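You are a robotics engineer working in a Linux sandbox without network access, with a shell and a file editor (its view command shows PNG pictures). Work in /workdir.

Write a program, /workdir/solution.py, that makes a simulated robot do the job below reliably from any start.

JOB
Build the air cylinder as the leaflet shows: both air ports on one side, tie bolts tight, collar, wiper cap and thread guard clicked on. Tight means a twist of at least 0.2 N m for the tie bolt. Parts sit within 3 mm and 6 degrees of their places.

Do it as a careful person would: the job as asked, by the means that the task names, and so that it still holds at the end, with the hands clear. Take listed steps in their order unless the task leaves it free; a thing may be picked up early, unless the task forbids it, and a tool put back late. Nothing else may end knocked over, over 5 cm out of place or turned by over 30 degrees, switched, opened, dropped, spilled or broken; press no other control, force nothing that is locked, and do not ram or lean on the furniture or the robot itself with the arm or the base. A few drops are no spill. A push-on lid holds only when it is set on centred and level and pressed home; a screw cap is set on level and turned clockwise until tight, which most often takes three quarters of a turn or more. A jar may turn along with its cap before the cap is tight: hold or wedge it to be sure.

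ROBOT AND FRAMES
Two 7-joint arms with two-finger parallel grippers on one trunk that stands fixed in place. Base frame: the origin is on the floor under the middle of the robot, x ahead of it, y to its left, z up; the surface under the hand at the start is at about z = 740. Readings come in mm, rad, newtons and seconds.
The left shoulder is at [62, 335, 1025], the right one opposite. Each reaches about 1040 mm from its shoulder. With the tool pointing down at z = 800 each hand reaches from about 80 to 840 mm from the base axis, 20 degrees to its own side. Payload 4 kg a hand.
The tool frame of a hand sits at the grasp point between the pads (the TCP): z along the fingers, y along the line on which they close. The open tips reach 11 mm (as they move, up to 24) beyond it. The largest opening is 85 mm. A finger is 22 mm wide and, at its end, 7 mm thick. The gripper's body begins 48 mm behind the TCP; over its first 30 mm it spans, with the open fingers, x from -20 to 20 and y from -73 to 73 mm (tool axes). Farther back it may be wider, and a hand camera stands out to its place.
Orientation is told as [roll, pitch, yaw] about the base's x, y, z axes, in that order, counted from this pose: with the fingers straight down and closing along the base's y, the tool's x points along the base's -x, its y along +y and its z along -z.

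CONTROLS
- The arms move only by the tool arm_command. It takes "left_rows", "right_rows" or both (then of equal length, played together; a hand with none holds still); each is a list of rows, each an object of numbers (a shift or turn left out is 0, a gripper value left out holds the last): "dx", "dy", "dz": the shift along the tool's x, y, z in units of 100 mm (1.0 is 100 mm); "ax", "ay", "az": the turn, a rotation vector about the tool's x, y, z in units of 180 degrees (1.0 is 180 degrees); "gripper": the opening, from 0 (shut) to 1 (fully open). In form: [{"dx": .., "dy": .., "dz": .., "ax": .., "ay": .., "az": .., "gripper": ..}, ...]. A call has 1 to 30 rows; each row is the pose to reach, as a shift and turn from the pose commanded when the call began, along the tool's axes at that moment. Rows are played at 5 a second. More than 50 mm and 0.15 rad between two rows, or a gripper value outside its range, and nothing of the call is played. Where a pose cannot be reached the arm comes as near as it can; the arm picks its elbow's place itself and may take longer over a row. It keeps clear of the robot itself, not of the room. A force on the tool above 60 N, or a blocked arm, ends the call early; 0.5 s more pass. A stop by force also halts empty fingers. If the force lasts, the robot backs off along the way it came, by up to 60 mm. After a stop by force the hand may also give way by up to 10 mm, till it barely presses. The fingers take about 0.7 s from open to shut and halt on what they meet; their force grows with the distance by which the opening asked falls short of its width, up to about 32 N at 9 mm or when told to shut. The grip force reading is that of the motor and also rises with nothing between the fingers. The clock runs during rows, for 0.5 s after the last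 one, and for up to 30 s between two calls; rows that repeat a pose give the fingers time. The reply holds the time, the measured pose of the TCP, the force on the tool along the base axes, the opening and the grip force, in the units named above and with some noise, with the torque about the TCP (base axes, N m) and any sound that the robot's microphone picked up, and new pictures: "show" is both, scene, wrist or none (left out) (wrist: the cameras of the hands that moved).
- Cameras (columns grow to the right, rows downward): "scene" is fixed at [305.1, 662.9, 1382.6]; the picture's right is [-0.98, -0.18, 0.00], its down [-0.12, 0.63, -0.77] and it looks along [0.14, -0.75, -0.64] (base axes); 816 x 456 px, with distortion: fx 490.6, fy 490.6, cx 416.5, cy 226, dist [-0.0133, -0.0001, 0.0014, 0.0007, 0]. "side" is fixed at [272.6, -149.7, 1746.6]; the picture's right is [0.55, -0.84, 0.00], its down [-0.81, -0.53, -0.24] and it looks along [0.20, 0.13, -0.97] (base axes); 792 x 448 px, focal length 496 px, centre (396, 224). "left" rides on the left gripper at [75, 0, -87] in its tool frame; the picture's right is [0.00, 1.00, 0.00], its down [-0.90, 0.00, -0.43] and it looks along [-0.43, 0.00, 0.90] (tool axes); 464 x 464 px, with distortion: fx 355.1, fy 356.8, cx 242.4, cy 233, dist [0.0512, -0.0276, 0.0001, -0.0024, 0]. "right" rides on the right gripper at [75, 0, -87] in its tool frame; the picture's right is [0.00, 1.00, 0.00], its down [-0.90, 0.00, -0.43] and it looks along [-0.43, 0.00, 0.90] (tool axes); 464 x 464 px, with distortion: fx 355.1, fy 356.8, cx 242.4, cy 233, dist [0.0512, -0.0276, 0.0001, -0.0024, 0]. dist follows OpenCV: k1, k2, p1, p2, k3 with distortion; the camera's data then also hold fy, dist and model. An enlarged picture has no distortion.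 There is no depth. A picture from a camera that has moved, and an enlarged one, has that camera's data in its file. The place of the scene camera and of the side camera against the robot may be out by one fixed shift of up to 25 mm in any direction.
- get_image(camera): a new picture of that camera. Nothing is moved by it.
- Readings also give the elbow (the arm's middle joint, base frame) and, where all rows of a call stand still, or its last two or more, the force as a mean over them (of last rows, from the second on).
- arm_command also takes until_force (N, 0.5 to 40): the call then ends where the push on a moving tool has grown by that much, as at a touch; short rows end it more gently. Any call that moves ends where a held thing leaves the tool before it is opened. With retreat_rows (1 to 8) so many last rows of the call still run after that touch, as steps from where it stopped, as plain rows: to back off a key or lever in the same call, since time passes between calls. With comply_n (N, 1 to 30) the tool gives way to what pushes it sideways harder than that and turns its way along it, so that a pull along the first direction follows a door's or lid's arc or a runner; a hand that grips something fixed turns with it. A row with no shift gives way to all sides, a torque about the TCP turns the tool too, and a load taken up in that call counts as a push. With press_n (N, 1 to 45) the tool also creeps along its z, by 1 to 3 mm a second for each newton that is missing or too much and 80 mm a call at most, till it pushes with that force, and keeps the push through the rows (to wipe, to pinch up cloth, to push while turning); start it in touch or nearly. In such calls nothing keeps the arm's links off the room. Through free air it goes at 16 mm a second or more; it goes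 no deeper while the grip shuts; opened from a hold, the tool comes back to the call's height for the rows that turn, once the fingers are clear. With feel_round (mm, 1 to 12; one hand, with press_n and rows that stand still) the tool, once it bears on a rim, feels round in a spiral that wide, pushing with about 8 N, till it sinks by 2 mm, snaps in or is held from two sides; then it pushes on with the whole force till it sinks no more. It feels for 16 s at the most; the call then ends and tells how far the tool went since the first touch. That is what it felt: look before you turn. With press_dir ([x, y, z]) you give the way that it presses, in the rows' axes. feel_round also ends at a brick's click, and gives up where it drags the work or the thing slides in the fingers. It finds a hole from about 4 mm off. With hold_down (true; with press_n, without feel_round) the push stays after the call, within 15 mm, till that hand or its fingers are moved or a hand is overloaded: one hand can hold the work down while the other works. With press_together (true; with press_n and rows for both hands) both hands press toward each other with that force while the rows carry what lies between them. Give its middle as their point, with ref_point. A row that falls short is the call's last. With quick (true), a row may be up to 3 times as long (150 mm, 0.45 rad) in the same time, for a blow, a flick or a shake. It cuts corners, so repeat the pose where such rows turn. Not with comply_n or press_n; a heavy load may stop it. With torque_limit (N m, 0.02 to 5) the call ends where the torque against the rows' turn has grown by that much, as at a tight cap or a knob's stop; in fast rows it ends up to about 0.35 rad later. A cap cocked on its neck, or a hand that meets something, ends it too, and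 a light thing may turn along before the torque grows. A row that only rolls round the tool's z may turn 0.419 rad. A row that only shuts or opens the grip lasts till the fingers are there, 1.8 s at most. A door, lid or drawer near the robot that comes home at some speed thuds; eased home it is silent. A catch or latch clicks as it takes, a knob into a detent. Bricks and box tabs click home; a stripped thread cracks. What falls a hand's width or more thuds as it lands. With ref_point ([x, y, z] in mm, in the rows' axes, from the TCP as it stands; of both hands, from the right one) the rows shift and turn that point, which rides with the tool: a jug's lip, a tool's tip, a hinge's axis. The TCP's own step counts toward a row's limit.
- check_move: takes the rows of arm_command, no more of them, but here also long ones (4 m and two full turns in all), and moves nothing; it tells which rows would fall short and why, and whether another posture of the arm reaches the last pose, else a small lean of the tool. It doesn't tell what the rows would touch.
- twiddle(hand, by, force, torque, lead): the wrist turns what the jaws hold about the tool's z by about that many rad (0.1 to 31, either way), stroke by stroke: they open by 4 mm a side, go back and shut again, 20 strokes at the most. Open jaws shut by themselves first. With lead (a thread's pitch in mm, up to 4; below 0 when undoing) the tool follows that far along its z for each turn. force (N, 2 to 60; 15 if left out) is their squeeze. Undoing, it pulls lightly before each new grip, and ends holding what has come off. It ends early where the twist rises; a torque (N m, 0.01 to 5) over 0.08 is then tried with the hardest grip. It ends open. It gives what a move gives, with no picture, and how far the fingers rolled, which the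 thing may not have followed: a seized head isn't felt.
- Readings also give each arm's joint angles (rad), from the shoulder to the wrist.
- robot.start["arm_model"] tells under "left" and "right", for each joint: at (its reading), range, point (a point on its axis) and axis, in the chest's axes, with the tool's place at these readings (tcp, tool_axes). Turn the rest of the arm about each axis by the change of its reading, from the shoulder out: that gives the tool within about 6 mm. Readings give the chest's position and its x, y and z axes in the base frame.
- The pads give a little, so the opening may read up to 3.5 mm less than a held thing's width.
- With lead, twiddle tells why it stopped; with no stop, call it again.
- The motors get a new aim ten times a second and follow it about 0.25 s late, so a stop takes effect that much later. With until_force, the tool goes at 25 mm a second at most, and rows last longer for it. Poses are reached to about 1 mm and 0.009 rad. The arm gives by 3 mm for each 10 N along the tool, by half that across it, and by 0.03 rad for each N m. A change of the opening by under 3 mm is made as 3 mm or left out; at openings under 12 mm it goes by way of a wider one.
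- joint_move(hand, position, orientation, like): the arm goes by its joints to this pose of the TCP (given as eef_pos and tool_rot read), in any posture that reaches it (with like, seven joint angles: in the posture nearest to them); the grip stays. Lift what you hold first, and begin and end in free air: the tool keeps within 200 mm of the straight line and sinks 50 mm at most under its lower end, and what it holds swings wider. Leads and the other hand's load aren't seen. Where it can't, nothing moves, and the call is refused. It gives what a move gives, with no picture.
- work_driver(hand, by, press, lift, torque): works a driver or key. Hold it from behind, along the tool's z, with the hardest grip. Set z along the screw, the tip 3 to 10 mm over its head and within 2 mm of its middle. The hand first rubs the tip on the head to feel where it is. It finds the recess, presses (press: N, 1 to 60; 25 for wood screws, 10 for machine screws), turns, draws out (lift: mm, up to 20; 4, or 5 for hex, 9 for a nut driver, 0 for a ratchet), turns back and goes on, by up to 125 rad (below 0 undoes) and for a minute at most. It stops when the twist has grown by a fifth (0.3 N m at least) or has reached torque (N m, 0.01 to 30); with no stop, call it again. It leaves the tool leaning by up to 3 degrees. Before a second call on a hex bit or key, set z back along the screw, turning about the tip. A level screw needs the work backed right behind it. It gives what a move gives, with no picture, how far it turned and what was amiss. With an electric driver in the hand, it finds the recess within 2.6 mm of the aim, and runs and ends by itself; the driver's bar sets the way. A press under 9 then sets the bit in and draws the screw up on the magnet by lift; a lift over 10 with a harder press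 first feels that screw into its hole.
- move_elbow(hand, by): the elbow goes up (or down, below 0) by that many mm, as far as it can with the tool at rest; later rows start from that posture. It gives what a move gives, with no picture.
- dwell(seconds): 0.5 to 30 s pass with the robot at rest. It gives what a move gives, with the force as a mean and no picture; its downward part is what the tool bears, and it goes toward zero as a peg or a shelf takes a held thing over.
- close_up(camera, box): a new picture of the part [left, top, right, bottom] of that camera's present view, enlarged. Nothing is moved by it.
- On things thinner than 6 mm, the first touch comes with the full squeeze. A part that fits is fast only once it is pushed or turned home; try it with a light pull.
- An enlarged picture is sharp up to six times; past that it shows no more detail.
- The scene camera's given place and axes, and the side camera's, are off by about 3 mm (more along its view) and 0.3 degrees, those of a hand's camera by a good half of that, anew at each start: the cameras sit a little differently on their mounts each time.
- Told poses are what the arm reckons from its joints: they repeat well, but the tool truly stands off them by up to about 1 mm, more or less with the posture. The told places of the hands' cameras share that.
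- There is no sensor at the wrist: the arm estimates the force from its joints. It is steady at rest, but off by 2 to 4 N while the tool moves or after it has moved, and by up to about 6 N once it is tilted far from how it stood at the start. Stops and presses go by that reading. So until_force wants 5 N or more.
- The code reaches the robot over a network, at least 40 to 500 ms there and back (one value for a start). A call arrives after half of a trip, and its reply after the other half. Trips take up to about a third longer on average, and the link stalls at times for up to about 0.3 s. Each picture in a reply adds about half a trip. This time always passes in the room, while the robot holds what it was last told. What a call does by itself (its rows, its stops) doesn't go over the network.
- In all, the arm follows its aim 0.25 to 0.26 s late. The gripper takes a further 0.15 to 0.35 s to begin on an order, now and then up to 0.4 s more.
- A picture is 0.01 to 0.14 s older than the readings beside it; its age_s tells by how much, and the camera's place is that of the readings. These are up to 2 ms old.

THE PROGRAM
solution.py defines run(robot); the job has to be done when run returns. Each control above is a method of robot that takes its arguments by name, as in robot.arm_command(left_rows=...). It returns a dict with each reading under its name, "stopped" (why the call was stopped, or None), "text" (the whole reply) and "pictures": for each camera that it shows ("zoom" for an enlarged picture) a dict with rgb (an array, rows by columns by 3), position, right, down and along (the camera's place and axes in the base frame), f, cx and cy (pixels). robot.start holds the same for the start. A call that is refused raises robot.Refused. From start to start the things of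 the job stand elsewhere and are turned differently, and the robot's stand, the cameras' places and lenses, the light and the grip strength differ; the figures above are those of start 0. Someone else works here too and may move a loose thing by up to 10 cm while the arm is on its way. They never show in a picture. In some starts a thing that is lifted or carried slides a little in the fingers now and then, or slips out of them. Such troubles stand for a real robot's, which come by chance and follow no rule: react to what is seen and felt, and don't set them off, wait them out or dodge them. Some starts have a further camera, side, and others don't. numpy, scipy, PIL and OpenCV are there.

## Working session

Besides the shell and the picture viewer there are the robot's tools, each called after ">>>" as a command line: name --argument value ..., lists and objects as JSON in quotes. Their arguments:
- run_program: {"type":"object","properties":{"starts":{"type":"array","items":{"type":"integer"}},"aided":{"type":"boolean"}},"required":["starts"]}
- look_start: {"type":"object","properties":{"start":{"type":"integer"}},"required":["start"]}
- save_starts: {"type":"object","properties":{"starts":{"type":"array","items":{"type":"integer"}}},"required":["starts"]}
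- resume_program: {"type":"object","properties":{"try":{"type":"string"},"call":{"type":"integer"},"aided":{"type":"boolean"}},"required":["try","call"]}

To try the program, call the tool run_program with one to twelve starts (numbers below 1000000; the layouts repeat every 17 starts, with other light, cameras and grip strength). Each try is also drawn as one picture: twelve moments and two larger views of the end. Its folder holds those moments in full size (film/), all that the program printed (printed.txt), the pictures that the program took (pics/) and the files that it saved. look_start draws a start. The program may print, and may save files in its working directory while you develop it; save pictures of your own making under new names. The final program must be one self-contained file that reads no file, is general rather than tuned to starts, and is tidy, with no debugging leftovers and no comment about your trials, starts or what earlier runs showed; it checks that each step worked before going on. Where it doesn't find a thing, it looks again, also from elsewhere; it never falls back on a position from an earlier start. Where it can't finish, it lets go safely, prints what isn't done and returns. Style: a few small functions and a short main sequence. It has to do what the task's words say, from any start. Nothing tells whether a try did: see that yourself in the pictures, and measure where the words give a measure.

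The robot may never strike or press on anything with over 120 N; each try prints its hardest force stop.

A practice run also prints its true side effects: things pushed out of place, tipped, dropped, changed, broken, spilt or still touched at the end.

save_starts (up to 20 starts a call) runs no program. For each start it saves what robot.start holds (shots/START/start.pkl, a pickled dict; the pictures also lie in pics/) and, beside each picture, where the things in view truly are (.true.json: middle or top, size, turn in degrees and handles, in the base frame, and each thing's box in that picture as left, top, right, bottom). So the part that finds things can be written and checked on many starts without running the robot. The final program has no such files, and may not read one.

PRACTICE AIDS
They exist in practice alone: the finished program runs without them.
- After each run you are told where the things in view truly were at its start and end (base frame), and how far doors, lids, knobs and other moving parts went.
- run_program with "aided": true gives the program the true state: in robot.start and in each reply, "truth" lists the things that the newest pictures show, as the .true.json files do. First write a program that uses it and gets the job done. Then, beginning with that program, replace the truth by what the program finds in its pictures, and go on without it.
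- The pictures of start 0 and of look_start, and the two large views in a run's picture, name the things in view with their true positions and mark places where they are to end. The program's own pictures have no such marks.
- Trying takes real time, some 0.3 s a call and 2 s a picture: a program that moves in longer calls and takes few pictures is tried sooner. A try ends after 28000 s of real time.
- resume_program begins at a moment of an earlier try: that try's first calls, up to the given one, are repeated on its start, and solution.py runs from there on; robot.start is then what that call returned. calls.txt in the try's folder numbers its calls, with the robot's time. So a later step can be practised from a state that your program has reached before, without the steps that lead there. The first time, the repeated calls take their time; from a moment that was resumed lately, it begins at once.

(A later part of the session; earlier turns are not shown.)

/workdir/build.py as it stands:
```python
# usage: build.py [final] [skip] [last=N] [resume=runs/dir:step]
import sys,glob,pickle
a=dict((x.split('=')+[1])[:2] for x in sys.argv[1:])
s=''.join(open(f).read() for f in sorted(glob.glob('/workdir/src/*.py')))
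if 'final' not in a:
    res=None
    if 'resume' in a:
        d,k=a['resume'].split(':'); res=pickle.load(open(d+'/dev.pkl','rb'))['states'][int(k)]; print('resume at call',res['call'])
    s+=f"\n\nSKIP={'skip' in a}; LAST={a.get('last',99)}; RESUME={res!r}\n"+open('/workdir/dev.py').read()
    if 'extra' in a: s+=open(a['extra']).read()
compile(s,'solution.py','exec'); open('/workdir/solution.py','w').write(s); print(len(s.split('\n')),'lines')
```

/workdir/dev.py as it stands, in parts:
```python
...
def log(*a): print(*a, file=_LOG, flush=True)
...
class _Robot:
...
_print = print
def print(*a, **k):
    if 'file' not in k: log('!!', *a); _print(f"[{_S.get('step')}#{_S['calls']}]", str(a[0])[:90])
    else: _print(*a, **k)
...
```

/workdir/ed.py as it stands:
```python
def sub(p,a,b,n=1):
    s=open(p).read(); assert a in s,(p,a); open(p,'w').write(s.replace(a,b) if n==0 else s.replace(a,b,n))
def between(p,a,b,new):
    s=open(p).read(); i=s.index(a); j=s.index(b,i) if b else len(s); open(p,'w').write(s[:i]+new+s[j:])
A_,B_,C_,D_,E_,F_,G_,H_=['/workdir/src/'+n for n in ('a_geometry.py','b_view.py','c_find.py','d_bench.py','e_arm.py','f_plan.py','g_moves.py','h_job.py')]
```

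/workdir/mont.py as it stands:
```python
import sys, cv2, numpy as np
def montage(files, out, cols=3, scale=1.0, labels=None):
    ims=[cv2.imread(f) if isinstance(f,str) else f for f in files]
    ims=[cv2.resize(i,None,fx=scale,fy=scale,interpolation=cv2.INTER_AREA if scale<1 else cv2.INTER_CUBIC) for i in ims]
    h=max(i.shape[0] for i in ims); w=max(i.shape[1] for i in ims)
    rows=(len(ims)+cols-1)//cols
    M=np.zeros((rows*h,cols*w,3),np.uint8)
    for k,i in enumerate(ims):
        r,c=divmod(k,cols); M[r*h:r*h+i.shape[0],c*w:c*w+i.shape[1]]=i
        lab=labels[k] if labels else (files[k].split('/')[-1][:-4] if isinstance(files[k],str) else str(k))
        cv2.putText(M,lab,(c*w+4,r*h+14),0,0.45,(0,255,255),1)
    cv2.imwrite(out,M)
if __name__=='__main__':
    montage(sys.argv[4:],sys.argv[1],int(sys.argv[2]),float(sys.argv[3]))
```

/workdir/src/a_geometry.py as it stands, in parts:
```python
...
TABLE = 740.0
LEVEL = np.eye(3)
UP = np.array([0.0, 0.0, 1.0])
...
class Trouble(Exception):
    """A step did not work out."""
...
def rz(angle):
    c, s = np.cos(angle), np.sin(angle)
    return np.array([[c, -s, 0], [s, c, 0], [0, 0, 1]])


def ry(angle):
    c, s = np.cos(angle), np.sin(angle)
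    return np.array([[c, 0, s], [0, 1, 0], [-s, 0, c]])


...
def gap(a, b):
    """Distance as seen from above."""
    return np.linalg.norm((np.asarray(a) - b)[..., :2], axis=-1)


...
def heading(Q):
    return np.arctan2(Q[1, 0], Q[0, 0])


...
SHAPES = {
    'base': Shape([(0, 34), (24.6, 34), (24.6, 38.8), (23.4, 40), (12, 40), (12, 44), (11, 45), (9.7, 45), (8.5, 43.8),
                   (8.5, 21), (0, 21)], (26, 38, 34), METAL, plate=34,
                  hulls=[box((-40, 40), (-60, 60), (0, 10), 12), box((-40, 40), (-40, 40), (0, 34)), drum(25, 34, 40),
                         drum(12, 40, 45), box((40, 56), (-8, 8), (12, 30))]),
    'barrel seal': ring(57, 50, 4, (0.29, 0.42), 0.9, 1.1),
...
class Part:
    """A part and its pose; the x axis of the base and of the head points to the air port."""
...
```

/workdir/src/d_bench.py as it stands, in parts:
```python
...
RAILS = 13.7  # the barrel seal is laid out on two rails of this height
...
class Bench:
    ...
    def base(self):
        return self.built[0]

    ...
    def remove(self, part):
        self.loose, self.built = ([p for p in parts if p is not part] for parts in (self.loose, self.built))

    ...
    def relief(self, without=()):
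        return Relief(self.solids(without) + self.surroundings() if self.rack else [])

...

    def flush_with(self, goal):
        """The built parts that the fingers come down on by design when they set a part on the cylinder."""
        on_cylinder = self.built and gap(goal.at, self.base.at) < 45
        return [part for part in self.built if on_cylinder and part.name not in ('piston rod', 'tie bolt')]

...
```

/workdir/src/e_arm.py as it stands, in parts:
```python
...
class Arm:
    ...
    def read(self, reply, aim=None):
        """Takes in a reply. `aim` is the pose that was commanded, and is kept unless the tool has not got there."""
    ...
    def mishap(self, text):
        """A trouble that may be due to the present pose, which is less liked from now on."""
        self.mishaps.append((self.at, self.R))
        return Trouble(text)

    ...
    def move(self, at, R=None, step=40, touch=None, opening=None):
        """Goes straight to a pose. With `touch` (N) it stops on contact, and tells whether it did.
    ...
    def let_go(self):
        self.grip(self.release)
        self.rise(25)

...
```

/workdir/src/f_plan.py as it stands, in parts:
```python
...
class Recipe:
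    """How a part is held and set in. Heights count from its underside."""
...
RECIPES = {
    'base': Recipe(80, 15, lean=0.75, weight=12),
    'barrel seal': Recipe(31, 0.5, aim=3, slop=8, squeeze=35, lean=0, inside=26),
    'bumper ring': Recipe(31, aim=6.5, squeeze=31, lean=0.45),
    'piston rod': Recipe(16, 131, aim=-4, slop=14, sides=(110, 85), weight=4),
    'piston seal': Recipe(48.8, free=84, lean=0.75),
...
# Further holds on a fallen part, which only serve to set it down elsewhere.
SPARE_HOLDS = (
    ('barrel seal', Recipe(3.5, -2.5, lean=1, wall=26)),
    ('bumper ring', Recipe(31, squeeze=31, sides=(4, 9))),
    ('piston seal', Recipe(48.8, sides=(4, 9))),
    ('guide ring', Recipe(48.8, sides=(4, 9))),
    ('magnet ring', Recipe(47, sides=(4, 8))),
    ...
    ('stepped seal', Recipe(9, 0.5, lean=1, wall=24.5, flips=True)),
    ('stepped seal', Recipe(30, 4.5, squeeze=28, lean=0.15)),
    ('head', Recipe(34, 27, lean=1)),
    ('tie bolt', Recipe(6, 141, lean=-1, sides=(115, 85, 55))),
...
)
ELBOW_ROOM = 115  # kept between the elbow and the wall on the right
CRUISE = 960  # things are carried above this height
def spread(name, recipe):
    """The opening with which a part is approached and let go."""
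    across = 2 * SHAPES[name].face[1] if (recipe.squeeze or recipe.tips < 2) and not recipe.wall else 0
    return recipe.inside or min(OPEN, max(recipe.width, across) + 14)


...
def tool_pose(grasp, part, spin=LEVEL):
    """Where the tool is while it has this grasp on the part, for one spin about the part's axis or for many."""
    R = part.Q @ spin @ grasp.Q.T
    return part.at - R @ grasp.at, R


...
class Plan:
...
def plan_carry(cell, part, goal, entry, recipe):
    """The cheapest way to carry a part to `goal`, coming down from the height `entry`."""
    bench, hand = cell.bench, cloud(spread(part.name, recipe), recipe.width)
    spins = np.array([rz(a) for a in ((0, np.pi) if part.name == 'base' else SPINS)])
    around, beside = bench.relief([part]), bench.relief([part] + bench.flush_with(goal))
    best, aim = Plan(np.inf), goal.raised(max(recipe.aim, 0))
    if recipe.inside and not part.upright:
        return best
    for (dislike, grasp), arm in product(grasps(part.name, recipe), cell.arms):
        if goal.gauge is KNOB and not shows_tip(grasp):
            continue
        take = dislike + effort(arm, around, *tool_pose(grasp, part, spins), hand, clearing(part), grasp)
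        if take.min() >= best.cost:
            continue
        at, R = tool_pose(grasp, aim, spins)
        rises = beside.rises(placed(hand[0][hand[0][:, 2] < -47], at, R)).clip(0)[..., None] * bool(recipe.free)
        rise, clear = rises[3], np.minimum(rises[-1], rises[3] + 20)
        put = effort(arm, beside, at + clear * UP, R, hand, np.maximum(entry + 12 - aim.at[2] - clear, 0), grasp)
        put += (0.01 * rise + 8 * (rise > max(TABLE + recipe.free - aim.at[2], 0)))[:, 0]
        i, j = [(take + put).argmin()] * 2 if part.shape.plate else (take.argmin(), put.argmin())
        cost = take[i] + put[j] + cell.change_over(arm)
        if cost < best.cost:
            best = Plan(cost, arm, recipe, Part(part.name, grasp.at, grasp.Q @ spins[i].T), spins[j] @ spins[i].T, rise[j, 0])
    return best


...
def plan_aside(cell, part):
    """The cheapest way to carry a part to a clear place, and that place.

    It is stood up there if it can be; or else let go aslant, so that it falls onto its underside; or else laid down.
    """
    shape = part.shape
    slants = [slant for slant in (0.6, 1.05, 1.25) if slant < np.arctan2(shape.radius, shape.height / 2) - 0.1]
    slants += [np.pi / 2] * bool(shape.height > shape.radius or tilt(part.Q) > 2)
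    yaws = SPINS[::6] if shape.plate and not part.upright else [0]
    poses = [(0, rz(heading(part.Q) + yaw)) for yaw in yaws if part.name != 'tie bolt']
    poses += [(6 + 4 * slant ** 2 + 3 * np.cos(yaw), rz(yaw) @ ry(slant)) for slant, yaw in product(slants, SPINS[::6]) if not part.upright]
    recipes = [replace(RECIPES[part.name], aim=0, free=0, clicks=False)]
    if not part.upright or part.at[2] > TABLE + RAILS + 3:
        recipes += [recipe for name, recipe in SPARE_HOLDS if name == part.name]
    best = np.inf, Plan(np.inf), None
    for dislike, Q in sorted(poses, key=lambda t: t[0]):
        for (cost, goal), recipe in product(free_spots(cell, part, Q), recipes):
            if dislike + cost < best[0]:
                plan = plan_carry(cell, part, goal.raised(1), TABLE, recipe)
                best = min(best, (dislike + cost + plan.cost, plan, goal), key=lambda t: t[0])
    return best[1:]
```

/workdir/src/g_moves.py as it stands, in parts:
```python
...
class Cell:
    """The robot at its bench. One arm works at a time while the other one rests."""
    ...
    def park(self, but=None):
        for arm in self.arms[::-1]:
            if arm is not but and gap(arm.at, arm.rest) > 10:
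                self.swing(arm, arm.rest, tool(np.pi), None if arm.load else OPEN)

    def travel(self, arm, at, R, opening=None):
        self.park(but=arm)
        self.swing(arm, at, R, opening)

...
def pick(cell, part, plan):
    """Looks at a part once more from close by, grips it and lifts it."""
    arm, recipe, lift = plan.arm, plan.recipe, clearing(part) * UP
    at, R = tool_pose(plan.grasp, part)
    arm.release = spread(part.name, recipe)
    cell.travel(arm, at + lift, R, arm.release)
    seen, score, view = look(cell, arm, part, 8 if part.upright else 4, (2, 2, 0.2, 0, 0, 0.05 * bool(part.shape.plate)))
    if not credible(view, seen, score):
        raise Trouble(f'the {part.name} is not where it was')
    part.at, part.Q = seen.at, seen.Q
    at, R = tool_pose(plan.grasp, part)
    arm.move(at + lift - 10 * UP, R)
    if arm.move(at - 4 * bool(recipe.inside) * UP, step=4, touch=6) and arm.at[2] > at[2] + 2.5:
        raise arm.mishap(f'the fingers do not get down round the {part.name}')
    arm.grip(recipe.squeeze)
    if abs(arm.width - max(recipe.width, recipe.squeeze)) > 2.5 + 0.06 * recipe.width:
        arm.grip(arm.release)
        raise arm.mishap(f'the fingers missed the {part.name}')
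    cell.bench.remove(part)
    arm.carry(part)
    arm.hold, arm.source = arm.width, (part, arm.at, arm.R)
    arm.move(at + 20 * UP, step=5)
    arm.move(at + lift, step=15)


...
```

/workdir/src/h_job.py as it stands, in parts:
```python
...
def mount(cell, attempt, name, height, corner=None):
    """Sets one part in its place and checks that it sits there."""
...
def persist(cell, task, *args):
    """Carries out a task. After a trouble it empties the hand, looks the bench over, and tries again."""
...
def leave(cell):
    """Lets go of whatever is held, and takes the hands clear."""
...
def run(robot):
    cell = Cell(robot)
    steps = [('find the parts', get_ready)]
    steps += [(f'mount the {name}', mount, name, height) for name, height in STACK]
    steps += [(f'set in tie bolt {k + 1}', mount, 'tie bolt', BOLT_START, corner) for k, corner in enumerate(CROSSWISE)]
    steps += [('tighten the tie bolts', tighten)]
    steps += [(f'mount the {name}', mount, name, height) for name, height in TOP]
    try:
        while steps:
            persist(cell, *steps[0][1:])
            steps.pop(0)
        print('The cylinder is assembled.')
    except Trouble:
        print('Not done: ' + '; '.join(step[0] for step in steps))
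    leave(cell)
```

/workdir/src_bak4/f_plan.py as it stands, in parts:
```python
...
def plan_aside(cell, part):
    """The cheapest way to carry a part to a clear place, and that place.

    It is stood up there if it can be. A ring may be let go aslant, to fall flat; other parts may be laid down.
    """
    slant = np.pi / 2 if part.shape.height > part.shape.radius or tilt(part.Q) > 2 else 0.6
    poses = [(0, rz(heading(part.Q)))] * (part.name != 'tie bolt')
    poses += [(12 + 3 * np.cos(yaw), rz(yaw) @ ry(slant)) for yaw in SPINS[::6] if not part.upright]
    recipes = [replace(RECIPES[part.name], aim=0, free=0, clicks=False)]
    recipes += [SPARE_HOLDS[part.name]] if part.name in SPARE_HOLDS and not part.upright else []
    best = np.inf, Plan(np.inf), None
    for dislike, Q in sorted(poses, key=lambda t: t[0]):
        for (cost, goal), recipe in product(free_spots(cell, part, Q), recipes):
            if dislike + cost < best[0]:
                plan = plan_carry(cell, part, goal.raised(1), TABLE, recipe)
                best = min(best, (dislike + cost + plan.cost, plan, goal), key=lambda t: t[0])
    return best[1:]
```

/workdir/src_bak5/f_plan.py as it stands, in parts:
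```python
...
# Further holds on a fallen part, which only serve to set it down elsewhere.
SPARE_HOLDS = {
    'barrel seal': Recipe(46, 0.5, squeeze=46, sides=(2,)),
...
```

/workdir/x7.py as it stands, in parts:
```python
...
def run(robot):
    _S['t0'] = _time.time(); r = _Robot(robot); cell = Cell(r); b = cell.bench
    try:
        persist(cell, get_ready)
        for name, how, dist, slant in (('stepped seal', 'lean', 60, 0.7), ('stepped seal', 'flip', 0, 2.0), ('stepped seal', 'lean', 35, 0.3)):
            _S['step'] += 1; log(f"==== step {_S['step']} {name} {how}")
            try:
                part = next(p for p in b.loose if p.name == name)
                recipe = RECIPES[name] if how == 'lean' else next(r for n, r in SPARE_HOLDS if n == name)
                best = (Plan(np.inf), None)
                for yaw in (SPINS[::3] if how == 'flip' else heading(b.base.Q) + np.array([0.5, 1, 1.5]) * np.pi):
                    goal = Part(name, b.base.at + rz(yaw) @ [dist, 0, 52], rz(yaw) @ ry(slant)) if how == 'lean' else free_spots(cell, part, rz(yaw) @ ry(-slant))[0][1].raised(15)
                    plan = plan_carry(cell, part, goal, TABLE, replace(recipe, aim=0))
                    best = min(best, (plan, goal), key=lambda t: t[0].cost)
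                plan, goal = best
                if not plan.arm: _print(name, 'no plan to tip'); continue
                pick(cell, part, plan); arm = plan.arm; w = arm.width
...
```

```bash
cd /workdir; python3 - <<'EOF'
from ed import *
sub(F_, "    ('stepped seal', Recipe(30, 4.5, squeeze=28, lean=0.15)),\n", "")
s=open(F_).read()
import re
i=s.index("SPARE_HOLDS = ("); j=s.index("ELBOW_ROOM")
blk=s[i:j].replace("SPARE_HOLDS = (","SPARE_HOLDS = {").replace("\n)\n","\n}\n")
blk=re.sub(r"    \('([a-z ]+)', (Recipe\(.*\))\),", r"    '\1': \2,", blk)
open(F_,'w').write(s[:i]+blk+s[j:])
sub(F_, """    if not part.upright or part.at[2] > TABLE + RAILS + 3:
        recipes += [recipe for name, recipe in SPARE_HOLDS if name == part.name]
""", """    recipes += [SPARE_HOLDS[part.name]] if part.name in SPARE_HOLDS and not part.upright else []
""")
sub(F_, """    if recipe.inside and not part.upright:
        return best
""", "")
sub(F_, "    around, beside = bench.relief([part]), bench.relief([part] + bench.flush_with(goal))\n",
 "    around = bench.relief([part] + bench.flush_with(part, 12 * bool(recipe.inside)))\n    beside = bench.relief([part] + bench.flush_with(goal))\n")
sub(F_, "across = 2 * SHAPES[name].face[1] if (recipe.squeeze or recipe.tips < 2) and not recipe.wall else 0", "across = 2 * SHAPES[name].face[1] if recipe.tips < 2 and not recipe.wall else 0")
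sub(D_, "def flush_with(self, goal):", "def flush_with(self, goal, reach=45):")
sub(D_, "gap(goal.at, self.base.at) < 45", "gap(goal.at, self.base.at) < reach")
sub(G_, """    arm.move(at + lift - 10 * UP, R)
    if arm.move(at - 4 * bool(recipe.inside) * UP, step=4, touch=6) and arm.at[2] > at[2] + 2.5:
        raise arm.mishap(f'the fingers do not get down round the {part.name}')
""", """    outward = part.Q[:, 2] * np.sign(part.Q[2, 2]) if recipe.inside or recipe.wall else UP  # a bore is entered along its axis
    arm.move(at + lift - 10 * UP, R)
    for depth in [-14] * (outward[2] < 0.99) + [4 * bool(recipe.inside)]:
        if arm.move(at - depth * outward, step=4, touch=6) and (arm.at - at) @ outward > 2.5:
            raise arm.mishap(f'the fingers do not get down round the {part.name}')
""")
EOF
sed -n 40,60p src/f_plan.py
sed -i 's/else next(r for n, r in SPARE_HOLDS if n == name)/else SPARE_HOLDS[name]/' x7.py
cat > x8.py <<'EOF'

# experiment: drop the stepped seal askew on the barrel or beside the base, then mount it
def _truth(cell, name):
    r = cell.robot.get_image(camera='side' if 'side' in cell.robot.start['pictures'] else 'scene')
    return [(np.round(t['centre']).tolist(), round(t.get('tilt', 0))) for t in r.get('truth') or [] if t['name'] == name]
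def run(robot):
    _S['t0'] = _time.time(); r = _Robot(robot); cell = Cell(r); b = cell.bench; name = 'stepped seal'
    rng = np.random.default_rng(int(abs(robot.start['left_eef_pos'] @ np.array([1e3, 1e2, 10]))))
    try:
        persist(cell, get_ready)
        for n, h in (('piston rod', 24.5), ('guide ring', 53.7), ('barrel', 34)): persist(cell, mount, n, h)
        for how in ('askew', 'lean', 'askew'):
            part = next(p for p in b.loose + b.built if p.name == name)
            best = (Plan(np.inf), None)
            if part in b.built: b.built.remove(part)
            for yaw in (rng.uniform(0, 6.28, 3) if how == 'askew' else heading(b.base.Q) + np.array([0.5, 1, 1.5]) * np.pi):
                goal = Part(name, b.base.at + rz(yaw) @ [62, 0, 52], rz(yaw) @ ry(0.6)) if how == 'lean' else Part(name, b.base.at + rz(yaw) @ [0, 0, 215], LEVEL)
                plan = plan_carry(cell, part, goal, TABLE, replace(RECIPES[name], aim=0))
                best = min(best, (plan, goal), key=lambda t: t[0].cost)
            plan, goal = best
            if not plan.arm: _print(name, 'no plan to tip'); b.built.append(part); continue
            pick(cell, part, plan); arm = plan.arm
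            at, R = tool_pose(arm.load, goal, plan.spin); cell.travel(arm, at, R)
            if how == 'askew': arm.move(at - 55 * UP + rng.uniform(7, 10) * R[:, 0], step=5, touch=6)
            arm.let_go(); cell.park(); _print(how, _truth(cell, name))
            def task(cell, attempt):
                if attempt == 0: raise Trouble('dropped')
                mount(cell, attempt, name, 124)
            persist(cell, task); cell.park(); _print('->', _truth(cell, name))
    except Exception:
        log(_tb.format_exc()); _print(_tb.format_exc()[-200:])
    _pickle.dump({k: _S.get(k) for k in ('fits', 'states', 'errs', 'replies', 'exams')}, open('dev.pkl', 'wb'))
EOF
python3 build.py extra=x8.py
```

```text
    'thread guard': Recipe(19, 4, aim=8, slop=6, clicks=True),
}
# Further holds on a fallen part, which only serve to set it down elsewhere.
SPARE_HOLDS = {
    'barrel seal': Recipe(3.5, -2.5, lean=1, wall=26),
    'bumper ring': Recipe(31, squeeze=31, sides=(4, 9)),
    'piston seal': Recipe(48.8, sides=(4, 9)),
    'guide ring': Recipe(48.8, sides=(4, 9)),
    'magnet ring': Recipe(47, sides=(4, 8)),
    'piston disc': Recipe(48.3, sides=(4, 8)),
    'collar': Recipe(28, sides=(5, 10)),
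    'barrel': Recipe(57, 79, sides=(48,)),
    'stepped seal': Recipe(9, 0.5, lean=1, wall=24.5, flips=True),
    'head': Recipe(34, 27, lean=1),
    'tie bolt': Recipe(6, 141, lean=-1, sides=(115, 85, 55)),
    'guide bush': Recipe(23.2, 18, sides=(14,)),
    'wiper cap': Recipe(32.4, 1, lean=0.75, sides=(6.5, 12), flips=True),
    'thread guard': Recipe(19, 4, lean=0.75, sides=(4, 9, 13.5), flips=True),
}
ELBOW_ROOM = 115  # kept between the elbow and the wall on the right
CRUISE = 960  # things are carried above this height
1951 lines
```

>>> run_program --starts '[85,87,88,92]' --aided true

```text
start 85: the program ran to its end; ended at 179 s after 70 calls; force stops 0; side effects: none; picture: runs/045_start85/film.png
truly, at the start (base frame, mm): cylinder base middle [439.0, 129.0, 762.0], turned -89.0 degrees; barrel seal middle [565.0, -40.0, 755.0], turned -90.0 degrees; bumper ring middle [342.0, 76.0, 744.0], turned -72.0 degrees; piston rod middle [309.0, -172.0, 828.0], turned -171.0 degrees; piston seal middle [372.0, -254.0, 744.0], turned -135.0 degrees; guide ring middle [477.0, -141.0, 745.0], turned -15.0 degrees; magnet ring middle [317.0, 264.0, 744.0], turned 68.0 degrees; piston seal middle [393.0, -172.0, 744.0], turned 82.0 degrees; piston disc middle [365.0, -70.0, 744.0], turned -164.0 degrees; cylinder barrel middle [508.0, 306.0, 788.0], turned 102.0 degrees; stepped seal middle [560.0, 149.0, 745.0], turned 162.0 degrees; cylinder head middle [414.0, -363.0, 759.0], turned 96.0 degrees; guide bush middle [652.0, -258.0, 753.0], turned 63.0 degrees; tie bolt middle [566.0, -111.0, 826.0], turned -90.0 degrees; tie bolt middle [566.0, -167.0, 826.0], turned -90.0 degrees; tie bolt middle [566.0, -223.0, 826.0], turned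 -90.0 degrees
truly, at the end (base frame, mm): cylinder base middle [439.0, 129.0, 762.0], turned -89.0 degrees; barrel seal middle [565.0, -40.0, 755.0], turned -90.0 degrees; bumper ring middle [342.0, 76.0, 744.0], turned -72.0 degrees; piston rod middle [309.0, -172.0, 828.0], turned -171.0 degrees; piston seal middle [372.0, -254.0, 744.0], turned -135.0 degrees; guide ring middle [477.0, -141.0, 745.0], turned -15.0 degrees; magnet ring middle [317.0, 264.0, 744.0], turned 68.0 degrees; piston seal middle [393.0, -172.0, 744.0], turned 82.0 degrees; piston disc middle [365.0, -70.0, 744.0], turned -164.0 degrees; cylinder barrel middle [508.0, 306.0, 788.0], turned 102.0 degrees; stepped seal middle [560.0, 149.0, 745.0], turned 162.0 degrees; cylinder head middle [414.0, -363.0, 759.0], turned 96.0 degrees; guide bush middle [652.0, -258.0, 753.0], turned 63.0 degrees; tie bolt middle [566.0, -111.0, 826.0], turned -90.0 degrees; tie bolt middle [566.0, -167.0, 826.0], turned -90.0 degrees; tie bolt middle [566.0, -223.0, 826.0], turned -90.0 degrees
1475, in pick
    for depth in [-14] * (outward[2] < 0.99) + [4 * bool(recipe.inside)]:
                 ~~~~~~^~~~~~~~~~~~~~~~~~~~~
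TypeError: can't multiply sequence by non-int of type 'numpy.bool'

start 87: the program ran to its end; ended at 210 s after 70 calls; force stops 0; side effects: none; picture: runs/045_start87/film.png
truly, at the start (base frame, mm): cylinder base middle [531.0, 83.0, 762.0], turned -109.0 degrees; barrel seal middle [665.0, -40.0, 755.0], turned -90.0 degrees; bumper ring middle [424.0, 78.0, 744.0], turned -5.0 degrees; piston rod middle [862.0, -194.0, 828.0], turned -151.0 degrees; piston seal middle [414.0, 154.0, 744.0], turned 84.0 degrees; guide ring middle [428.0, -404.0, 745.0], turned -128.0 degrees; magnet ring middle [645.0, 109.0, 744.0], turned 115.0 degrees; piston seal middle [507.0, -51.0, 744.0], turned -41.0 degrees; piston disc middle [500.0, -147.0, 744.0], turned -54.0 degrees; cylinder barrel middle [631.0, 280.0, 788.0], turned 140.0 degrees; stepped seal middle [459.0, 284.0, 745.0], turned -76.0 degrees; cylinder head middle [509.0, -296.0, 759.0], turned -4.0 degrees; guide bush middle [726.0, -103.0, 753.0], turned 1.0 degrees; tie bolt middle [666.0, -111.0, 826.0], turned -90.0 degrees; tie bolt middle [666.0, -167.0, 826.0], turned -90.0 degrees; tie bolt middle [666.0, -223.0, 826.0], turned -90.0 degrees
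truly, at the end (base frame, mm): cylinder base middle [531.0, 83.0, 762.0], turned -109.0 degrees; barrel seal middle [665.0, -40.0, 755.0], turned -90.0 degrees; bumper ring middle [424.0, 78.0, 744.0], turned -5.0 degrees; piston rod middle [862.0, -194.0, 828.0], turned -151.0 degrees; piston seal middle [414.0, 154.0, 744.0], turned 84.0 degrees; guide ring middle [428.0, -404.0, 745.0], turned -128.0 degrees; magnet ring middle [645.0, 109.0, 744.0], turned 115.0 degrees; piston seal middle [507.0, -51.0, 744.0], turned -41.0 degrees; piston disc middle [500.0, -147.0, 744.0], turned -54.0 degrees; cylinder barrel middle [631.0, 280.0, 788.0], turned 140.0 degrees; stepped seal middle [459.0, 284.0, 745.0], turned -76.0 degrees; cylinder head middle [509.0, -296.0, 759.0], turned -4.0 degrees; guide bush middle [726.0, -103.0, 753.0], turned 1.0 degrees; tie bolt middle [666.0, -111.0, 826.0], turned -90.0 degrees; tie bolt middle [666.0, -167.0, 826.0], turned -90.0 degrees; tie bolt middle [666.0, -223.0, 826.0], turned -90.0 degrees
1475, in pick
    for depth in [-14] * (outward[2] < 0.99) + [4 * bool(recipe.inside)]:
                 ~~~~~~^~~~~~~~~~~~~~~~~~~~~
TypeError: can't multiply sequence by non-int of type 'numpy.bool'

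start 88: the program ran to its end; ended at 202 s after 70 calls; force stops 0; side effects: none; picture: runs/045_start88/film.png
truly, at the start (base frame, mm): cylinder base middle [509.0, 16.0, 762.0], turned -95.0 degrees; barrel seal middle [665.0, -140.0, 755.0], turned -90.0 degrees; bumper ring middle [592.0, 229.0, 744.0], turned 113.0 degrees; piston rod middle [497.0, -223.0, 828.0], turned -165.0 degrees; piston seal middle [465.0, -128.0, 744.0], turned -31.0 degrees; guide ring middle [515.0, -511.0, 745.0], turned -19.0 degrees; magnet ring middle [478.0, 186.0, 744.0], turned -40.0 degrees; piston seal middle [451.0, -416.0, 744.0], turned 68.0 degrees; piston disc middle [715.0, -45.0, 744.0], turned 91.0 degrees; cylinder barrel middle [403.0, 89.0, 788.0], turned 1.0 degrees; stepped seal middle [621.0, 69.0, 745.0], turned -179.0 degrees; cylinder head middle [801.0, -452.0, 759.0], turned -57.0 degrees; guide bush middle [604.0, -171.0, 753.0], turned -90.0 degrees; tie bolt middle [666.0, -211.0, 826.0], turned -90.0 degrees; tie bolt middle [666.0, -267.0, 826.0], turned -90.0 degrees; tie bolt middle [666.0, -323.0, 826.0], turned -90.0 degrees
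truly, at the end (base frame, mm): cylinder base middle [509.0, 16.0, 762.0], turned -95.0 degrees; barrel seal middle [665.0, -140.0, 755.0], turned -90.0 degrees; bumper ring middle [592.0, 229.0, 744.0], turned 113.0 degrees; piston rod middle [497.0, -223.0, 828.0], turned -165.0 degrees; piston seal middle [465.0, -128.0, 744.0], turned -31.0 degrees; guide ring middle [515.0, -511.0, 745.0], turned -19.0 degrees; magnet ring middle [478.0, 186.0, 744.0], turned -40.0 degrees; piston seal middle [451.0, -416.0, 744.0], turned 68.0 degrees; piston disc middle [715.0, -45.0, 744.0], turned 91.0 degrees; cylinder barrel middle [403.0, 89.0, 788.0], turned 1.0 degrees; stepped seal middle [621.0, 69.0, 745.0], turned -179.0 degrees; cylinder head middle [801.0, -452.0, 759.0], turned -57.0 degrees; guide bush middle [604.0, -171.0, 753.0], turned -90.0 degrees; tie bolt middle [666.0, -211.0, 826.0], turned -90.0 degrees; tie bolt middle [666.0, -267.0, 826.0], turned -90.0 degrees; tie bolt middle [666.0, -323.0, 826.0], turned -90.0 degrees
1475, in pick
    for depth in [-14] * (outward[2] < 0.99) + [4 * bool(recipe.inside)]:
                 ~~~~~~^~~~~~~~~~~~~~~~~~~~~
TypeError: can't multiply sequence by non-int of type 'numpy.bool'

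start 92: the program ran to its end; ended at 191 s after 72 calls; force stops 0; side effects: none; picture: runs/045_start92/film.png
truly, at the start (base frame, mm): cylinder base middle [623.0, -25.0, 762.0], turned 171.0 degrees; barrel seal middle [715.0, -140.0, 755.0], turned -90.0 degrees; bumper ring middle [465.0, -129.0, 744.0], turned 85.0 degrees; piston rod middle [492.0, -518.0, 828.0], turned 138.0 degrees; piston seal middle [505.0, 38.0, 744.0], turned 45.0 degrees; guide ring middle [574.0, -188.0, 745.0], turned 134.0 degrees; magnet ring middle [649.0, 181.0, 744.0], turned -76.0 degrees; piston seal middle [661.0, -139.0, 744.0], turned -95.0 degrees; piston disc middle [515.0, 125.0, 744.0], turned -92.0 degrees; cylinder barrel middle [750.0, 185.0, 788.0], turned 44.0 degrees; stepped seal middle [640.0, 95.0, 745.0], turned 109.0 degrees; cylinder head middle [630.0, -445.0, 759.0], turned -70.0 degrees; guide bush middle [623.0, -315.0, 753.0], turned 179.0 degrees; tie bolt middle [716.0, -211.0, 826.0], turned -90.0 degrees; tie bolt middle [716.0, -267.0, 826.0], turned -90.0 degrees; tie bolt middle [716.0, -323.0, 826.0], turned -90.0 degrees
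truly, at the end (base frame, mm): cylinder base middle [623.0, -25.0, 762.0], turned 171.0 degrees; barrel seal middle [715.0, -140.0, 755.0], turned -90.0 degrees; bumper ring middle [465.0, -129.0, 744.0], turned 85.0 degrees; piston rod middle [492.0, -518.0, 828.0], turned 138.0 degrees; piston seal middle [505.0, 38.0, 744.0], turned 45.0 degrees; guide ring middle [574.0, -188.0, 745.0], turned 134.0 degrees; magnet ring middle [649.0, 181.0, 744.0], turned -76.0 degrees; piston seal middle [661.0, -139.0, 744.0], turned -95.0 degrees; piston disc middle [515.0, 125.0, 744.0], turned -92.0 degrees; cylinder barrel middle [750.0, 185.0, 788.0], turned 44.0 degrees; stepped seal middle [640.0, 95.0, 745.0], turned 109.0 degrees; cylinder head middle [630.0, -445.0, 759.0], turned -70.0 degrees; guide bush middle [623.0, -315.0, 753.0], turned 179.0 degrees; tie bolt middle [716.0, -211.0, 826.0], turned -90.0 degrees; tie bolt middle [716.0, -267.0, 826.0], turned -90.0 degrees; tie bolt middle [716.0, -323.0, 826.0], turned -90.0 degrees
1475, in pick
    for depth in [-14] * (outward[2] < 0.99) + [4 * bool(recipe.inside)]:
                 ~~~~~~^~~~~~~~~~~~~~~~~~~~~
TypeError: can't multiply sequence by non-int of type 'numpy.bool'
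```

```bash
cd /workdir; python3 - <<'EOF'
from ed import *
sub(G_, "for depth in [-14] * (outward[2] < 0.99) + [4 * bool(recipe.inside)]:", "for depth in ([-14] if outward[2] < 0.99 else []) + [4 if recipe.inside else 0]:")
sub(H_, """        print('Not done: ' + '; '.join(step[0] for step in steps))
    leave(cell)""", """        print('Not done: ' + '; '.join(step[0] for step in steps))
    finally:
        leave(cell)""")
EOF
grep -n "\] \* \|\* (" src/*.py | grep -v "@" | cut -c1-170 | head -30; python3 build.py extra=x8.py
```

```text
src/a_geometry.py:118:            curves.append((a + steps * (b - a), 0 * steps + unit(b - a)))
src/a_geometry.py:134:        X = P[:, None] + unit(eye - P)[:, None] * steps
src/a_geometry.py:135:        i, j = np.round(X[..., 2] * 10).astype(int), np.round(gap(X, 0) * 10).astype(int)
src/a_geometry.py:137:        seen = ~(self.section[i * inside, j * inside] * inside).any(1)
src/b_view.py:104:        return P, uv, unit(self.project(P + 0.1 * T) - uv)[:, ::-1] * [-1, 1]
src/b_view.py:127:        X = (uv[:, None] + normal[:, None] * d[:, None]).astype(np.float32)
src/b_view.py:130:        bell = np.exp(-0.5 * (d / spread) ** 2)
src/b_view.py:136:        sight, fits = unit(at + Q[:, 2] * shape.face[2] - self.eye), []
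src/c_find.py:15:    height -= min(5, part.shape.height / 2) * (tilt(part.Q) > 0.6)
src/c_find.py:32:    return score * (0.3 + 0.7 * colour_match(view, part)) > 0.14
src/c_find.py:81:    field = field * (view.sample(view.hidden, uv, 1) == 0)
src/c_find.py:114:        return (view.sample(view.field(1.0), view.project(at[:, None] + P[:, :1] * way[:, None] + P[:, 1:] * axis[:, None])) * course).real
src/c_find.py:128:        if (not 0.2 * (high - low) < np.linalg.norm(last - first) * distance < 1.3 * shape.height
src/c_find.py:137:        at = view.eye + offset[:, None] * across - station[:, None] * axis
src/c_find.py:138:        at += sight * ((TABLE + lift - at[:, 2]) / sight[2])[:, None]
src/c_find.py:141:        guesses += [(scores.max(), at[best], axis[best])] * (len(best) > 0)
src/c_find.py:160:        spread, uv = 0.75 * shape.face[1] * view.focal[0] / (view.eye[2] - TABLE), view.project(points)
src/c_find.py:161:        votes = votes + np.sqrt(view.sample(cv2.GaussianBlur(likeness * (view.hidden == 0), (0, 0), spread), uv))
src/d_bench.py:13:               *['tie bolt'] * 4)
src/d_bench.py:131:        found = [c for view in views * (name != 'tie bolt') for c in upright_candidates(view, name, TABLE, self.area())
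src/d_bench.py:159:            found += [part.middle] * all(gap(part.middle, other) > 50 for other in found)
src/d_bench.py:171:        for view in views * (name != 'tie bolt'):
src/e_arm.py:52:        self.joints, self.width = reply[self.hand + '_joint angles'] * self.signs, reply[self.hand + '_width']
src/e_arm.py:167:        self.play([self.aim] * 4, opening)
src/f_plan.py:73:    return P, 0.15 * (tip(width) - P[:, 2])
src/f_plan.py:170:        rises = beside.rises(placed(hand[0][hand[0][:, 2] < -47], at, R)).clip(0)[..., None] * bool(recipe.free)
src/f_plan.py:173:        put += (0.01 * rise + 8 * (rise > max(TABLE + recipe.free - aim.at[2], 0)))[:, 0]
src/f_plan.py:174:        i, j = [(take + put).argmin()] * 2 if part.shape.plate else (take.argmin(), put.argmin())
src/f_plan.py:222:    slants += [np.pi / 2] * bool(shape.height > shape.radius or tilt(part.Q) > 2)
src/g_moves.py:16:        return 0.5 * (gap(arm.at, arm.rest) < 10)
1952 lines
```

>>> run_program --starts '[85,87,88,92]' --aided true

```text
start 85: the program ran to its end; ended at 500 s after 206 calls; force stops 0; side effects: cyl rod is still touched; cyl hat is still touched; picture: runs/046_start85/film.png
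truly, at the start (base frame, mm): cylinder base middle [439.0, 129.0, 762.0], turned -89.0 degrees; barrel seal middle [565.0, -40.0, 755.0], turned -90.0 degrees; bumper ring middle [342.0, 76.0, 744.0], turned -72.0 degrees; piston rod middle [309.0, -172.0, 828.0], turned -171.0 degrees; piston seal middle [372.0, -254.0, 744.0], turned -135.0 degrees; guide ring middle [477.0, -141.0, 745.0], turned -15.0 degrees; magnet ring middle [317.0, 264.0, 744.0], turned 68.0 degrees; piston seal middle [393.0, -172.0, 744.0], turned 82.0 degrees; piston disc middle [365.0, -70.0, 744.0], turned -164.0 degrees; cylinder barrel middle [508.0, 306.0, 788.0], turned 102.0 degrees; stepped seal middle [560.0, 149.0, 745.0], turned 162.0 degrees; cylinder head middle [414.0, -363.0, 759.0], turned 96.0 degrees; guide bush middle [652.0, -258.0, 753.0], turned 63.0 degrees; tie bolt middle [566.0, -111.0, 826.0], turned -90.0 degrees; tie bolt middle [566.0, -167.0, 826.0], turned -90.0 degrees; tie bolt middle [566.0, -223.0, 826.0], turned -90.0 degrees
truly, at the end (base frame, mm): cylinder base middle [439.0, 129.0, 762.0], turned -89.0 degrees; barrel seal middle [565.0, -40.0, 755.0], turned -90.0 degrees; bumper ring middle [342.0, 76.0, 744.0], turned -72.0 degrees; piston rod middle [447.0, 128.0, 849.0], turned -36.0 degrees; piston seal middle [372.0, -254.0, 744.0], turned -135.0 degrees; guide ring middle [447.0, 129.0, 796.0], turned 166.0 degrees; magnet ring middle [317.0, 264.0, 744.0], turned 68.0 degrees; piston seal middle [393.0, -172.0, 744.0], turned 82.0 degrees; piston disc middle [365.0, -70.0, 744.0], turned -164.0 degrees; cylinder barrel middle [448.0, 128.0, 822.0], turned -15.0 degrees; stepped seal middle [440.0, 126.0, 874.0], turned -45.0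 degrees; cylinder head middle [414.0, -363.0, 759.0], turned 96.0 degrees; guide bush middle [652.0, -258.0, 753.0], turned 63.0 degrees; tie bolt middle [566.0, -111.0, 826.0], turned -90.0 degrees; tie bolt middle [566.0, -167.0, 826.0], turned -90.0 degrees; tie bolt middle [566.0, -223.0, 826.0], turned -90.0 degrees
askew [([440.0, 125.0, 873.0], 16)]
[4#167] Trouble: dropped
-> [([440.0, 125.0, 873.0], 16)]
  ~^^^^^^^^^
  File "solution.py", line 1477, in pick
    raise arm.mishap(f'the fingers do not get down round the {part.name}')
<run_path>.Trouble: the fingers do not get down round the stepped seal

start 87: the program ran to its end; ended at 741 s after 266 calls; force stops 0; side effects: cyl rod is still touched; cyl hat is still touched; picture: runs/046_start87/film.png
truly, at the start (base frame, mm): cylinder base middle [531.0, 83.0, 762.0], turned -109.0 degrees; barrel seal middle [665.0, -40.0, 755.0], turned -90.0 degrees; bumper ring middle [424.0, 78.0, 744.0], turned -5.0 degrees; piston rod middle [862.0, -194.0, 828.0], turned -151.0 degrees; piston seal middle [414.0, 154.0, 744.0], turned 84.0 degrees; guide ring middle [428.0, -404.0, 745.0], turned -128.0 degrees; magnet ring middle [645.0, 109.0, 744.0], turned 115.0 degrees; piston seal middle [507.0, -51.0, 744.0], turned -41.0 degrees; piston disc middle [500.0, -147.0, 744.0], turned -54.0 degrees; cylinder barrel middle [631.0, 280.0, 788.0], turned 140.0 degrees; stepped seal middle [459.0, 284.0, 745.0], turned -76.0 degrees; cylinder head middle [509.0, -296.0, 759.0], turned -4.0 degrees; guide bush middle [726.0, -103.0, 753.0], turned 1.0 degrees; tie bolt middle [666.0, -111.0, 826.0], turned -90.0 degrees; tie bolt middle [666.0, -167.0, 826.0], turned -90.0 degrees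; tie bolt middle [666.0, -223.0, 826.0], turned -90.0 degrees
truly, at the end (base frame, mm): cylinder base middle [531.0, 83.0, 762.0], turned -109.0 degrees; barrel seal middle [665.0, -40.0, 755.0], turned -90.0 degrees; bumper ring middle [424.0, 78.0, 744.0], turned -5.0 degrees; piston rod middle [537.0, 78.0, 849.0], turned -39.0 degrees; piston seal middle [414.0, 154.0, 744.0], turned 84.0 degrees; guide ring middle [538.0, 80.0, 796.0], turned 62.0 degrees; magnet ring middle [645.0, 109.0, 744.0], turned 115.0 degrees; piston seal middle [507.0, -51.0, 744.0], turned -41.0 degrees; piston disc middle [500.0, -147.0, 744.0], turned -54.0 degrees; cylinder barrel middle [538.0, 80.0, 822.0], turned -2.0 degrees; stepped seal middle [531.0, 78.0, 874.0], turned 176.0 degrees; cylinder head middle [509.0, -296.0, 759.0], turned -4.0 degrees; guide bush middle [726.0, -103.0, 753.0], turned 1.0 degrees; tie bolt middle [666.0, -111.0, 826.0], turned -90.0 degrees; tie bolt middle [666.0, -167.0, 826.0], turned -90.0 degrees; tie bolt middle [666.0, -223.0, 826.0], turned -90.0 degrees
[1#77] Trouble: the piston rod slipped out of the fingers
askew [([532.0, 78.0, 873.0], 19)]
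[4#227] Trouble: dropped
-> [([532.0, 78.0, 873.0], 19)]
  ~^^^^^^^^^
  File "solution.py", line 1477, in pick
    raise arm.mishap(f'the fingers do not get down round the {part.name}')
<run_path>.Trouble: the fingers do not get down round the stepped seal

start 88: the program ran to its end; ended at 502 s after 196 calls; force stops 0; side effects: cyl rod is still touched; cyl hat is still touched; picture: runs/046_start88/film.png
truly, at the start (base frame, mm): cylinder base middle [509.0, 16.0, 762.0], turned -95.0 degrees; barrel seal middle [665.0, -140.0, 755.0], turned -90.0 degrees; bumper ring middle [592.0, 229.0, 744.0], turned 113.0 degrees; piston rod middle [497.0, -223.0, 828.0], turned -165.0 degrees; piston seal middle [465.0, -128.0, 744.0], turned -31.0 degrees; guide ring middle [515.0, -511.0, 745.0], turned -19.0 degrees; magnet ring middle [478.0, 186.0, 744.0], turned -40.0 degrees; piston seal middle [451.0, -416.0, 744.0], turned 68.0 degrees; piston disc middle [715.0, -45.0, 744.0], turned 91.0 degrees; cylinder barrel middle [403.0, 89.0, 788.0], turned 1.0 degrees; stepped seal middle [621.0, 69.0, 745.0], turned -179.0 degrees; cylinder head middle [801.0, -452.0, 759.0], turned -57.0 degrees; guide bush middle [604.0, -171.0, 753.0], turned -90.0 degrees; tie bolt middle [666.0, -211.0, 826.0], turned -90.0 degrees; tie bolt middle [666.0, -267.0, 826.0], turned -90.0 degrees; tie bolt middle [666.0, -323.0, 826.0], turned -90.0 degrees
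truly, at the end (base frame, mm): cylinder base middle [509.0, 16.0, 762.0], turned -95.0 degrees; barrel seal middle [665.0, -140.0, 755.0], turned -90.0 degrees; bumper ring middle [592.0, 229.0, 744.0], turned 113.0 degrees; piston rod middle [517.0, 13.0, 849.0], turned -140.0 degrees; piston seal middle [465.0, -128.0, 744.0], turned -31.0 degrees; guide ring middle [517.0, 14.0, 796.0], turned -179.0 degrees; magnet ring middle [478.0, 186.0, 744.0], turned -40.0 degrees; piston seal middle [451.0, -416.0, 744.0], turned 68.0 degrees; piston disc middle [715.0, -45.0, 744.0], turned 91.0 degrees; cylinder barrel middle [518.0, 15.0, 822.0], turned 145.0 degrees; stepped seal middle [511.0, 12.0, 874.0], turned 66.0 degrees; cylinder head middle [801.0, -452.0, 759.0], turned -57.0 degrees; guide bush middle [604.0, -171.0, 753.0], turned -90.0 degrees; tie bolt middle [666.0, -211.0, 826.0], turned -90.0 degrees; tie bolt middle [666.0, -267.0, 826.0], turned -90.0 degrees; tie bolt middle [666.0, -323.0, 826.0], turned -90.0 degrees
askew [([511.0, 12.0, 873.0], 20)]
[4#163] Trouble: dropped
-> [([511.0, 12.0, 873.0], 20)]
  ~^^^^^^^^^
  File "solution.py", line 1477, in pick
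    raise arm.mishap(f'the fingers do not get down round the {part.name}')
<run_path>.Trouble: the fingers do not get down round the stepped seal

start 92: the program ran to its end; ended at 1379 s after 552 calls; force stops 0; side effects: none; picture: runs/046_start92/film.png
truly, at the start (base frame, mm): cylinder base middle [623.0, -25.0, 762.0], turned 171.0 degrees; barrel seal middle [715.0, -140.0, 755.0], turned -90.0 degrees; bumper ring middle [465.0, -129.0, 744.0], turned 85.0 degrees; piston rod middle [492.0, -518.0, 828.0], turned 138.0 degrees; piston seal middle [505.0, 38.0, 744.0], turned 45.0 degrees; guide ring middle [574.0, -188.0, 745.0], turned 134.0 degrees; magnet ring middle [649.0, 181.0, 744.0], turned -76.0 degrees; piston seal middle [661.0, -139.0, 744.0], turned -95.0 degrees; piston disc middle [515.0, 125.0, 744.0], turned -92.0 degrees; cylinder barrel middle [750.0, 185.0, 788.0], turned 44.0 degrees; stepped seal middle [640.0, 95.0, 745.0], turned 109.0 degrees; cylinder head middle [630.0, -445.0, 759.0], turned -70.0 degrees; guide bush middle [623.0, -315.0, 753.0], turned 179.0 degrees; tie bolt middle [716.0, -211.0, 826.0], turned -90.0 degrees; tie bolt middle [716.0, -267.0, 826.0], turned -90.0 degrees; tie bolt middle [716.0, -323.0, 826.0], turned -90.0 degrees
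truly, at the end (base frame, mm): cylinder base middle [548.0, -54.0, 762.0], turned 169.0 degrees; barrel seal middle [715.0, -140.0, 755.0], turned -90.0 degrees; bumper ring middle [465.0, -129.0, 744.0], turned 85.0 degrees; piston rod middle [547.0, -62.0, 849.0], turned -161.0 degrees; piston seal middle [505.0, 38.0, 744.0], turned 45.0 degrees; guide ring middle [547.0, -62.0, 796.0], turned 132.0 degrees; magnet ring middle [649.0, 181.0, 744.0], turned -76.0 degrees; piston seal middle [661.0, -139.0, 744.0], turned -95.0 degrees; piston disc middle [515.0, 125.0, 744.0], turned -92.0 degrees; cylinder barrel middle [546.0, -62.0, 822.0], turned -28.0 degrees; stepped seal middle [547.0, -62.0, 868.0], turned 62.0 degrees; cylinder head middle [630.0, -445.0, 759.0], turned -70.0 degrees; guide bush middle [623.0, -315.0, 753.0], turned 179.0 degrees; tie bolt middle [716.0, -211.0, 826.0], turned -90.0 degrees; tie bolt middle [716.0, -267.0, 826.0], turned -90.0 degrees; tie bolt middle [716.0, -323.0, 826.0], turned -90.0 degrees
askew [([540.0, -64.0, 872.0], 19)]
[4#188] Trouble: dropped
[4#234] Trouble: the stepped seal is not home
-> [([547.0, -62.0, 868.0], 0)]
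lean [([524.0, -106.0, 766.0], 71)]
[5#316] Trouble: dropped
-> [([547.0, -62.0, 868.0], 0)]
askew [([541.0, -66.0, 873.0], 21)]
[6#429] Trouble: dropped
[6#474] Trouble: the stepped seal is not home
-> [([547.0, -62.0, 868.0], 0)]
```

```bash
cd /workdir; for r in 85 87 88 92; do awk '/==== step 4/,/==== step 5/' runs/046_start$r/log.txt | grep -A9 ">> inspect" | grep -E "close_up|fit step|judged|<< inspect" | cut -c1-170 | head -8; done; cat sf.py
```

```text
  #190 close_up right
  #191 close_up right
    fit stepped seal [448.75 124.95 866.52] moved [ 1.43 -3.14  2.52] rot [ -4.1  -1.2 179.8] score 0.35 col 0.47 vis 0.88
    fit stepped seal [447.4  121.63 877.29] moved [ 1.29 -4.36  3.02] rot [  0.7   5.8 -90.8] score 0.33 col 0.69 vis 0.88
  #250 close_up right
  #251 close_up right
    fit stepped seal [535.63  79.41 864.18] moved [-1.4  -1.37 -1.32] rot [ -4.1  -0.2 162.1] score 0.36 col 0.55 vis 0.87
    fit stepped seal [534.37  77.47 874.12] moved [-1.15 -2.12  2.85] rot [  9.6   5.4 -91. ] score 0.30 col 0.65 vis 0.87
  #186 close_up right
  #187 close_up right
    fit stepped seal [515.56  14.06 863.89] moved [-0.78 -0.23  1.39] rot [ -0.2   3.6 174.9] score 0.41 col 0.80 vis 0.88
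<< inspect (array([-1.18, -0.63, -0.11]), array([-0.2,  3.6, -0.1]))
   judged 0.26 dz -1.5 col 0.80 vis 0.87
  #211 close_up right
  #212 close_up right
    fit stepped seal [547.33 -61.46 866.37] moved [ 1.13 -0.16 -0.63] rot [-0.5 -8.6 80. ] score 0.27 col 0.56 vis 0.87
    fit stepped seal [541.82 -68.67 874.33] moved [-2.28 -4.37  6.06] rot [-5.4  8.2 41.4] score 0.47 col 0.70 vis 0.90
  #229 close_up right
  #230 close_up right
    fit stepped seal [543.7  -64.18 866.92] moved [-2.6  -1.61 -0.08] rot [-4.9 -2.1 81. ] score 0.41 col 0.48 vis 0.88
    fit stepped seal [543.13 -65.24 868.15] moved [-1.97 -2.68 -0.12] rot [  -5.7   -2.6 -179.9] score 0.41 col 0.53 vis 0.88
# show fits: sf.py runs/dir [from] [to] [name]
import sys,ol,pickle,cv2,numpy as np,glob
from mont import montage
g=ol.src()
def fits(d,lo=0,hi=1e9,name=''):
    D=pickle.load(open(d+'/dev.pkl','rb')); zs=sorted(glob.glob(d+'/pics/*zoom.png'),key=lambda f:int(f.split('/')[-1].split('_')[0]))
    calls=[int(l.split()[0].strip('#')) for l in open(d+'/log.txt') if l.split()[1:2]==['close_up']]
    zs=zs[len(zs)-len(calls):]
    for f in D['fits']:
        if lo<=f[0]<=hi and name in f[1] and f[0] in calls:
            v=g['View'](ol.load(zs[calls.index(f[0])])); v.eye,v.axes,v.grey=f[7:10]; v.hidden=np.unpackbits(f[10])[:v.hidden.size].reshape(v.hidden.shape).copy()
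            yield f,v
if __name__=='__main__':
    ims,labs=[],[]
    for spec in sys.argv[1:]:
        a=spec.split(':'); d=glob.glob('runs/'+a[0].replace('_','_*')+'*')[0]
        for f,v in fits(d,int(a[1]) if a[1:] else 0,int(a[2]) if a[2:] else int(a[1]) if a[1:] else 1e9,a[3] if a[3:] else ''):
            im=ol.draw(v,[(g['SHAPES']['tie bolt'] if f[1]=='tip' else g['Part'](f[1],f[4],f[5]).gauge,f[4],f[5],(0,255,0))],1.0)
            cs=cv2.findContours(v.hidden,cv2.RETR_EXTERNAL,cv2.CHAIN_APPROX_SIMPLE)[0]; cv2.drawContours(im,cs,-1,(0,0,255),1)
            ims.append(im); labs.append(f'{a[0]} #{f[0]} {f[1]} {f[6]:.2f}')
    n=len(ims); montage(ims,'m1.png',min(n,3 if n<=9 else 4),1.0 if n<=9 else 0.8,labs); print(n)
```

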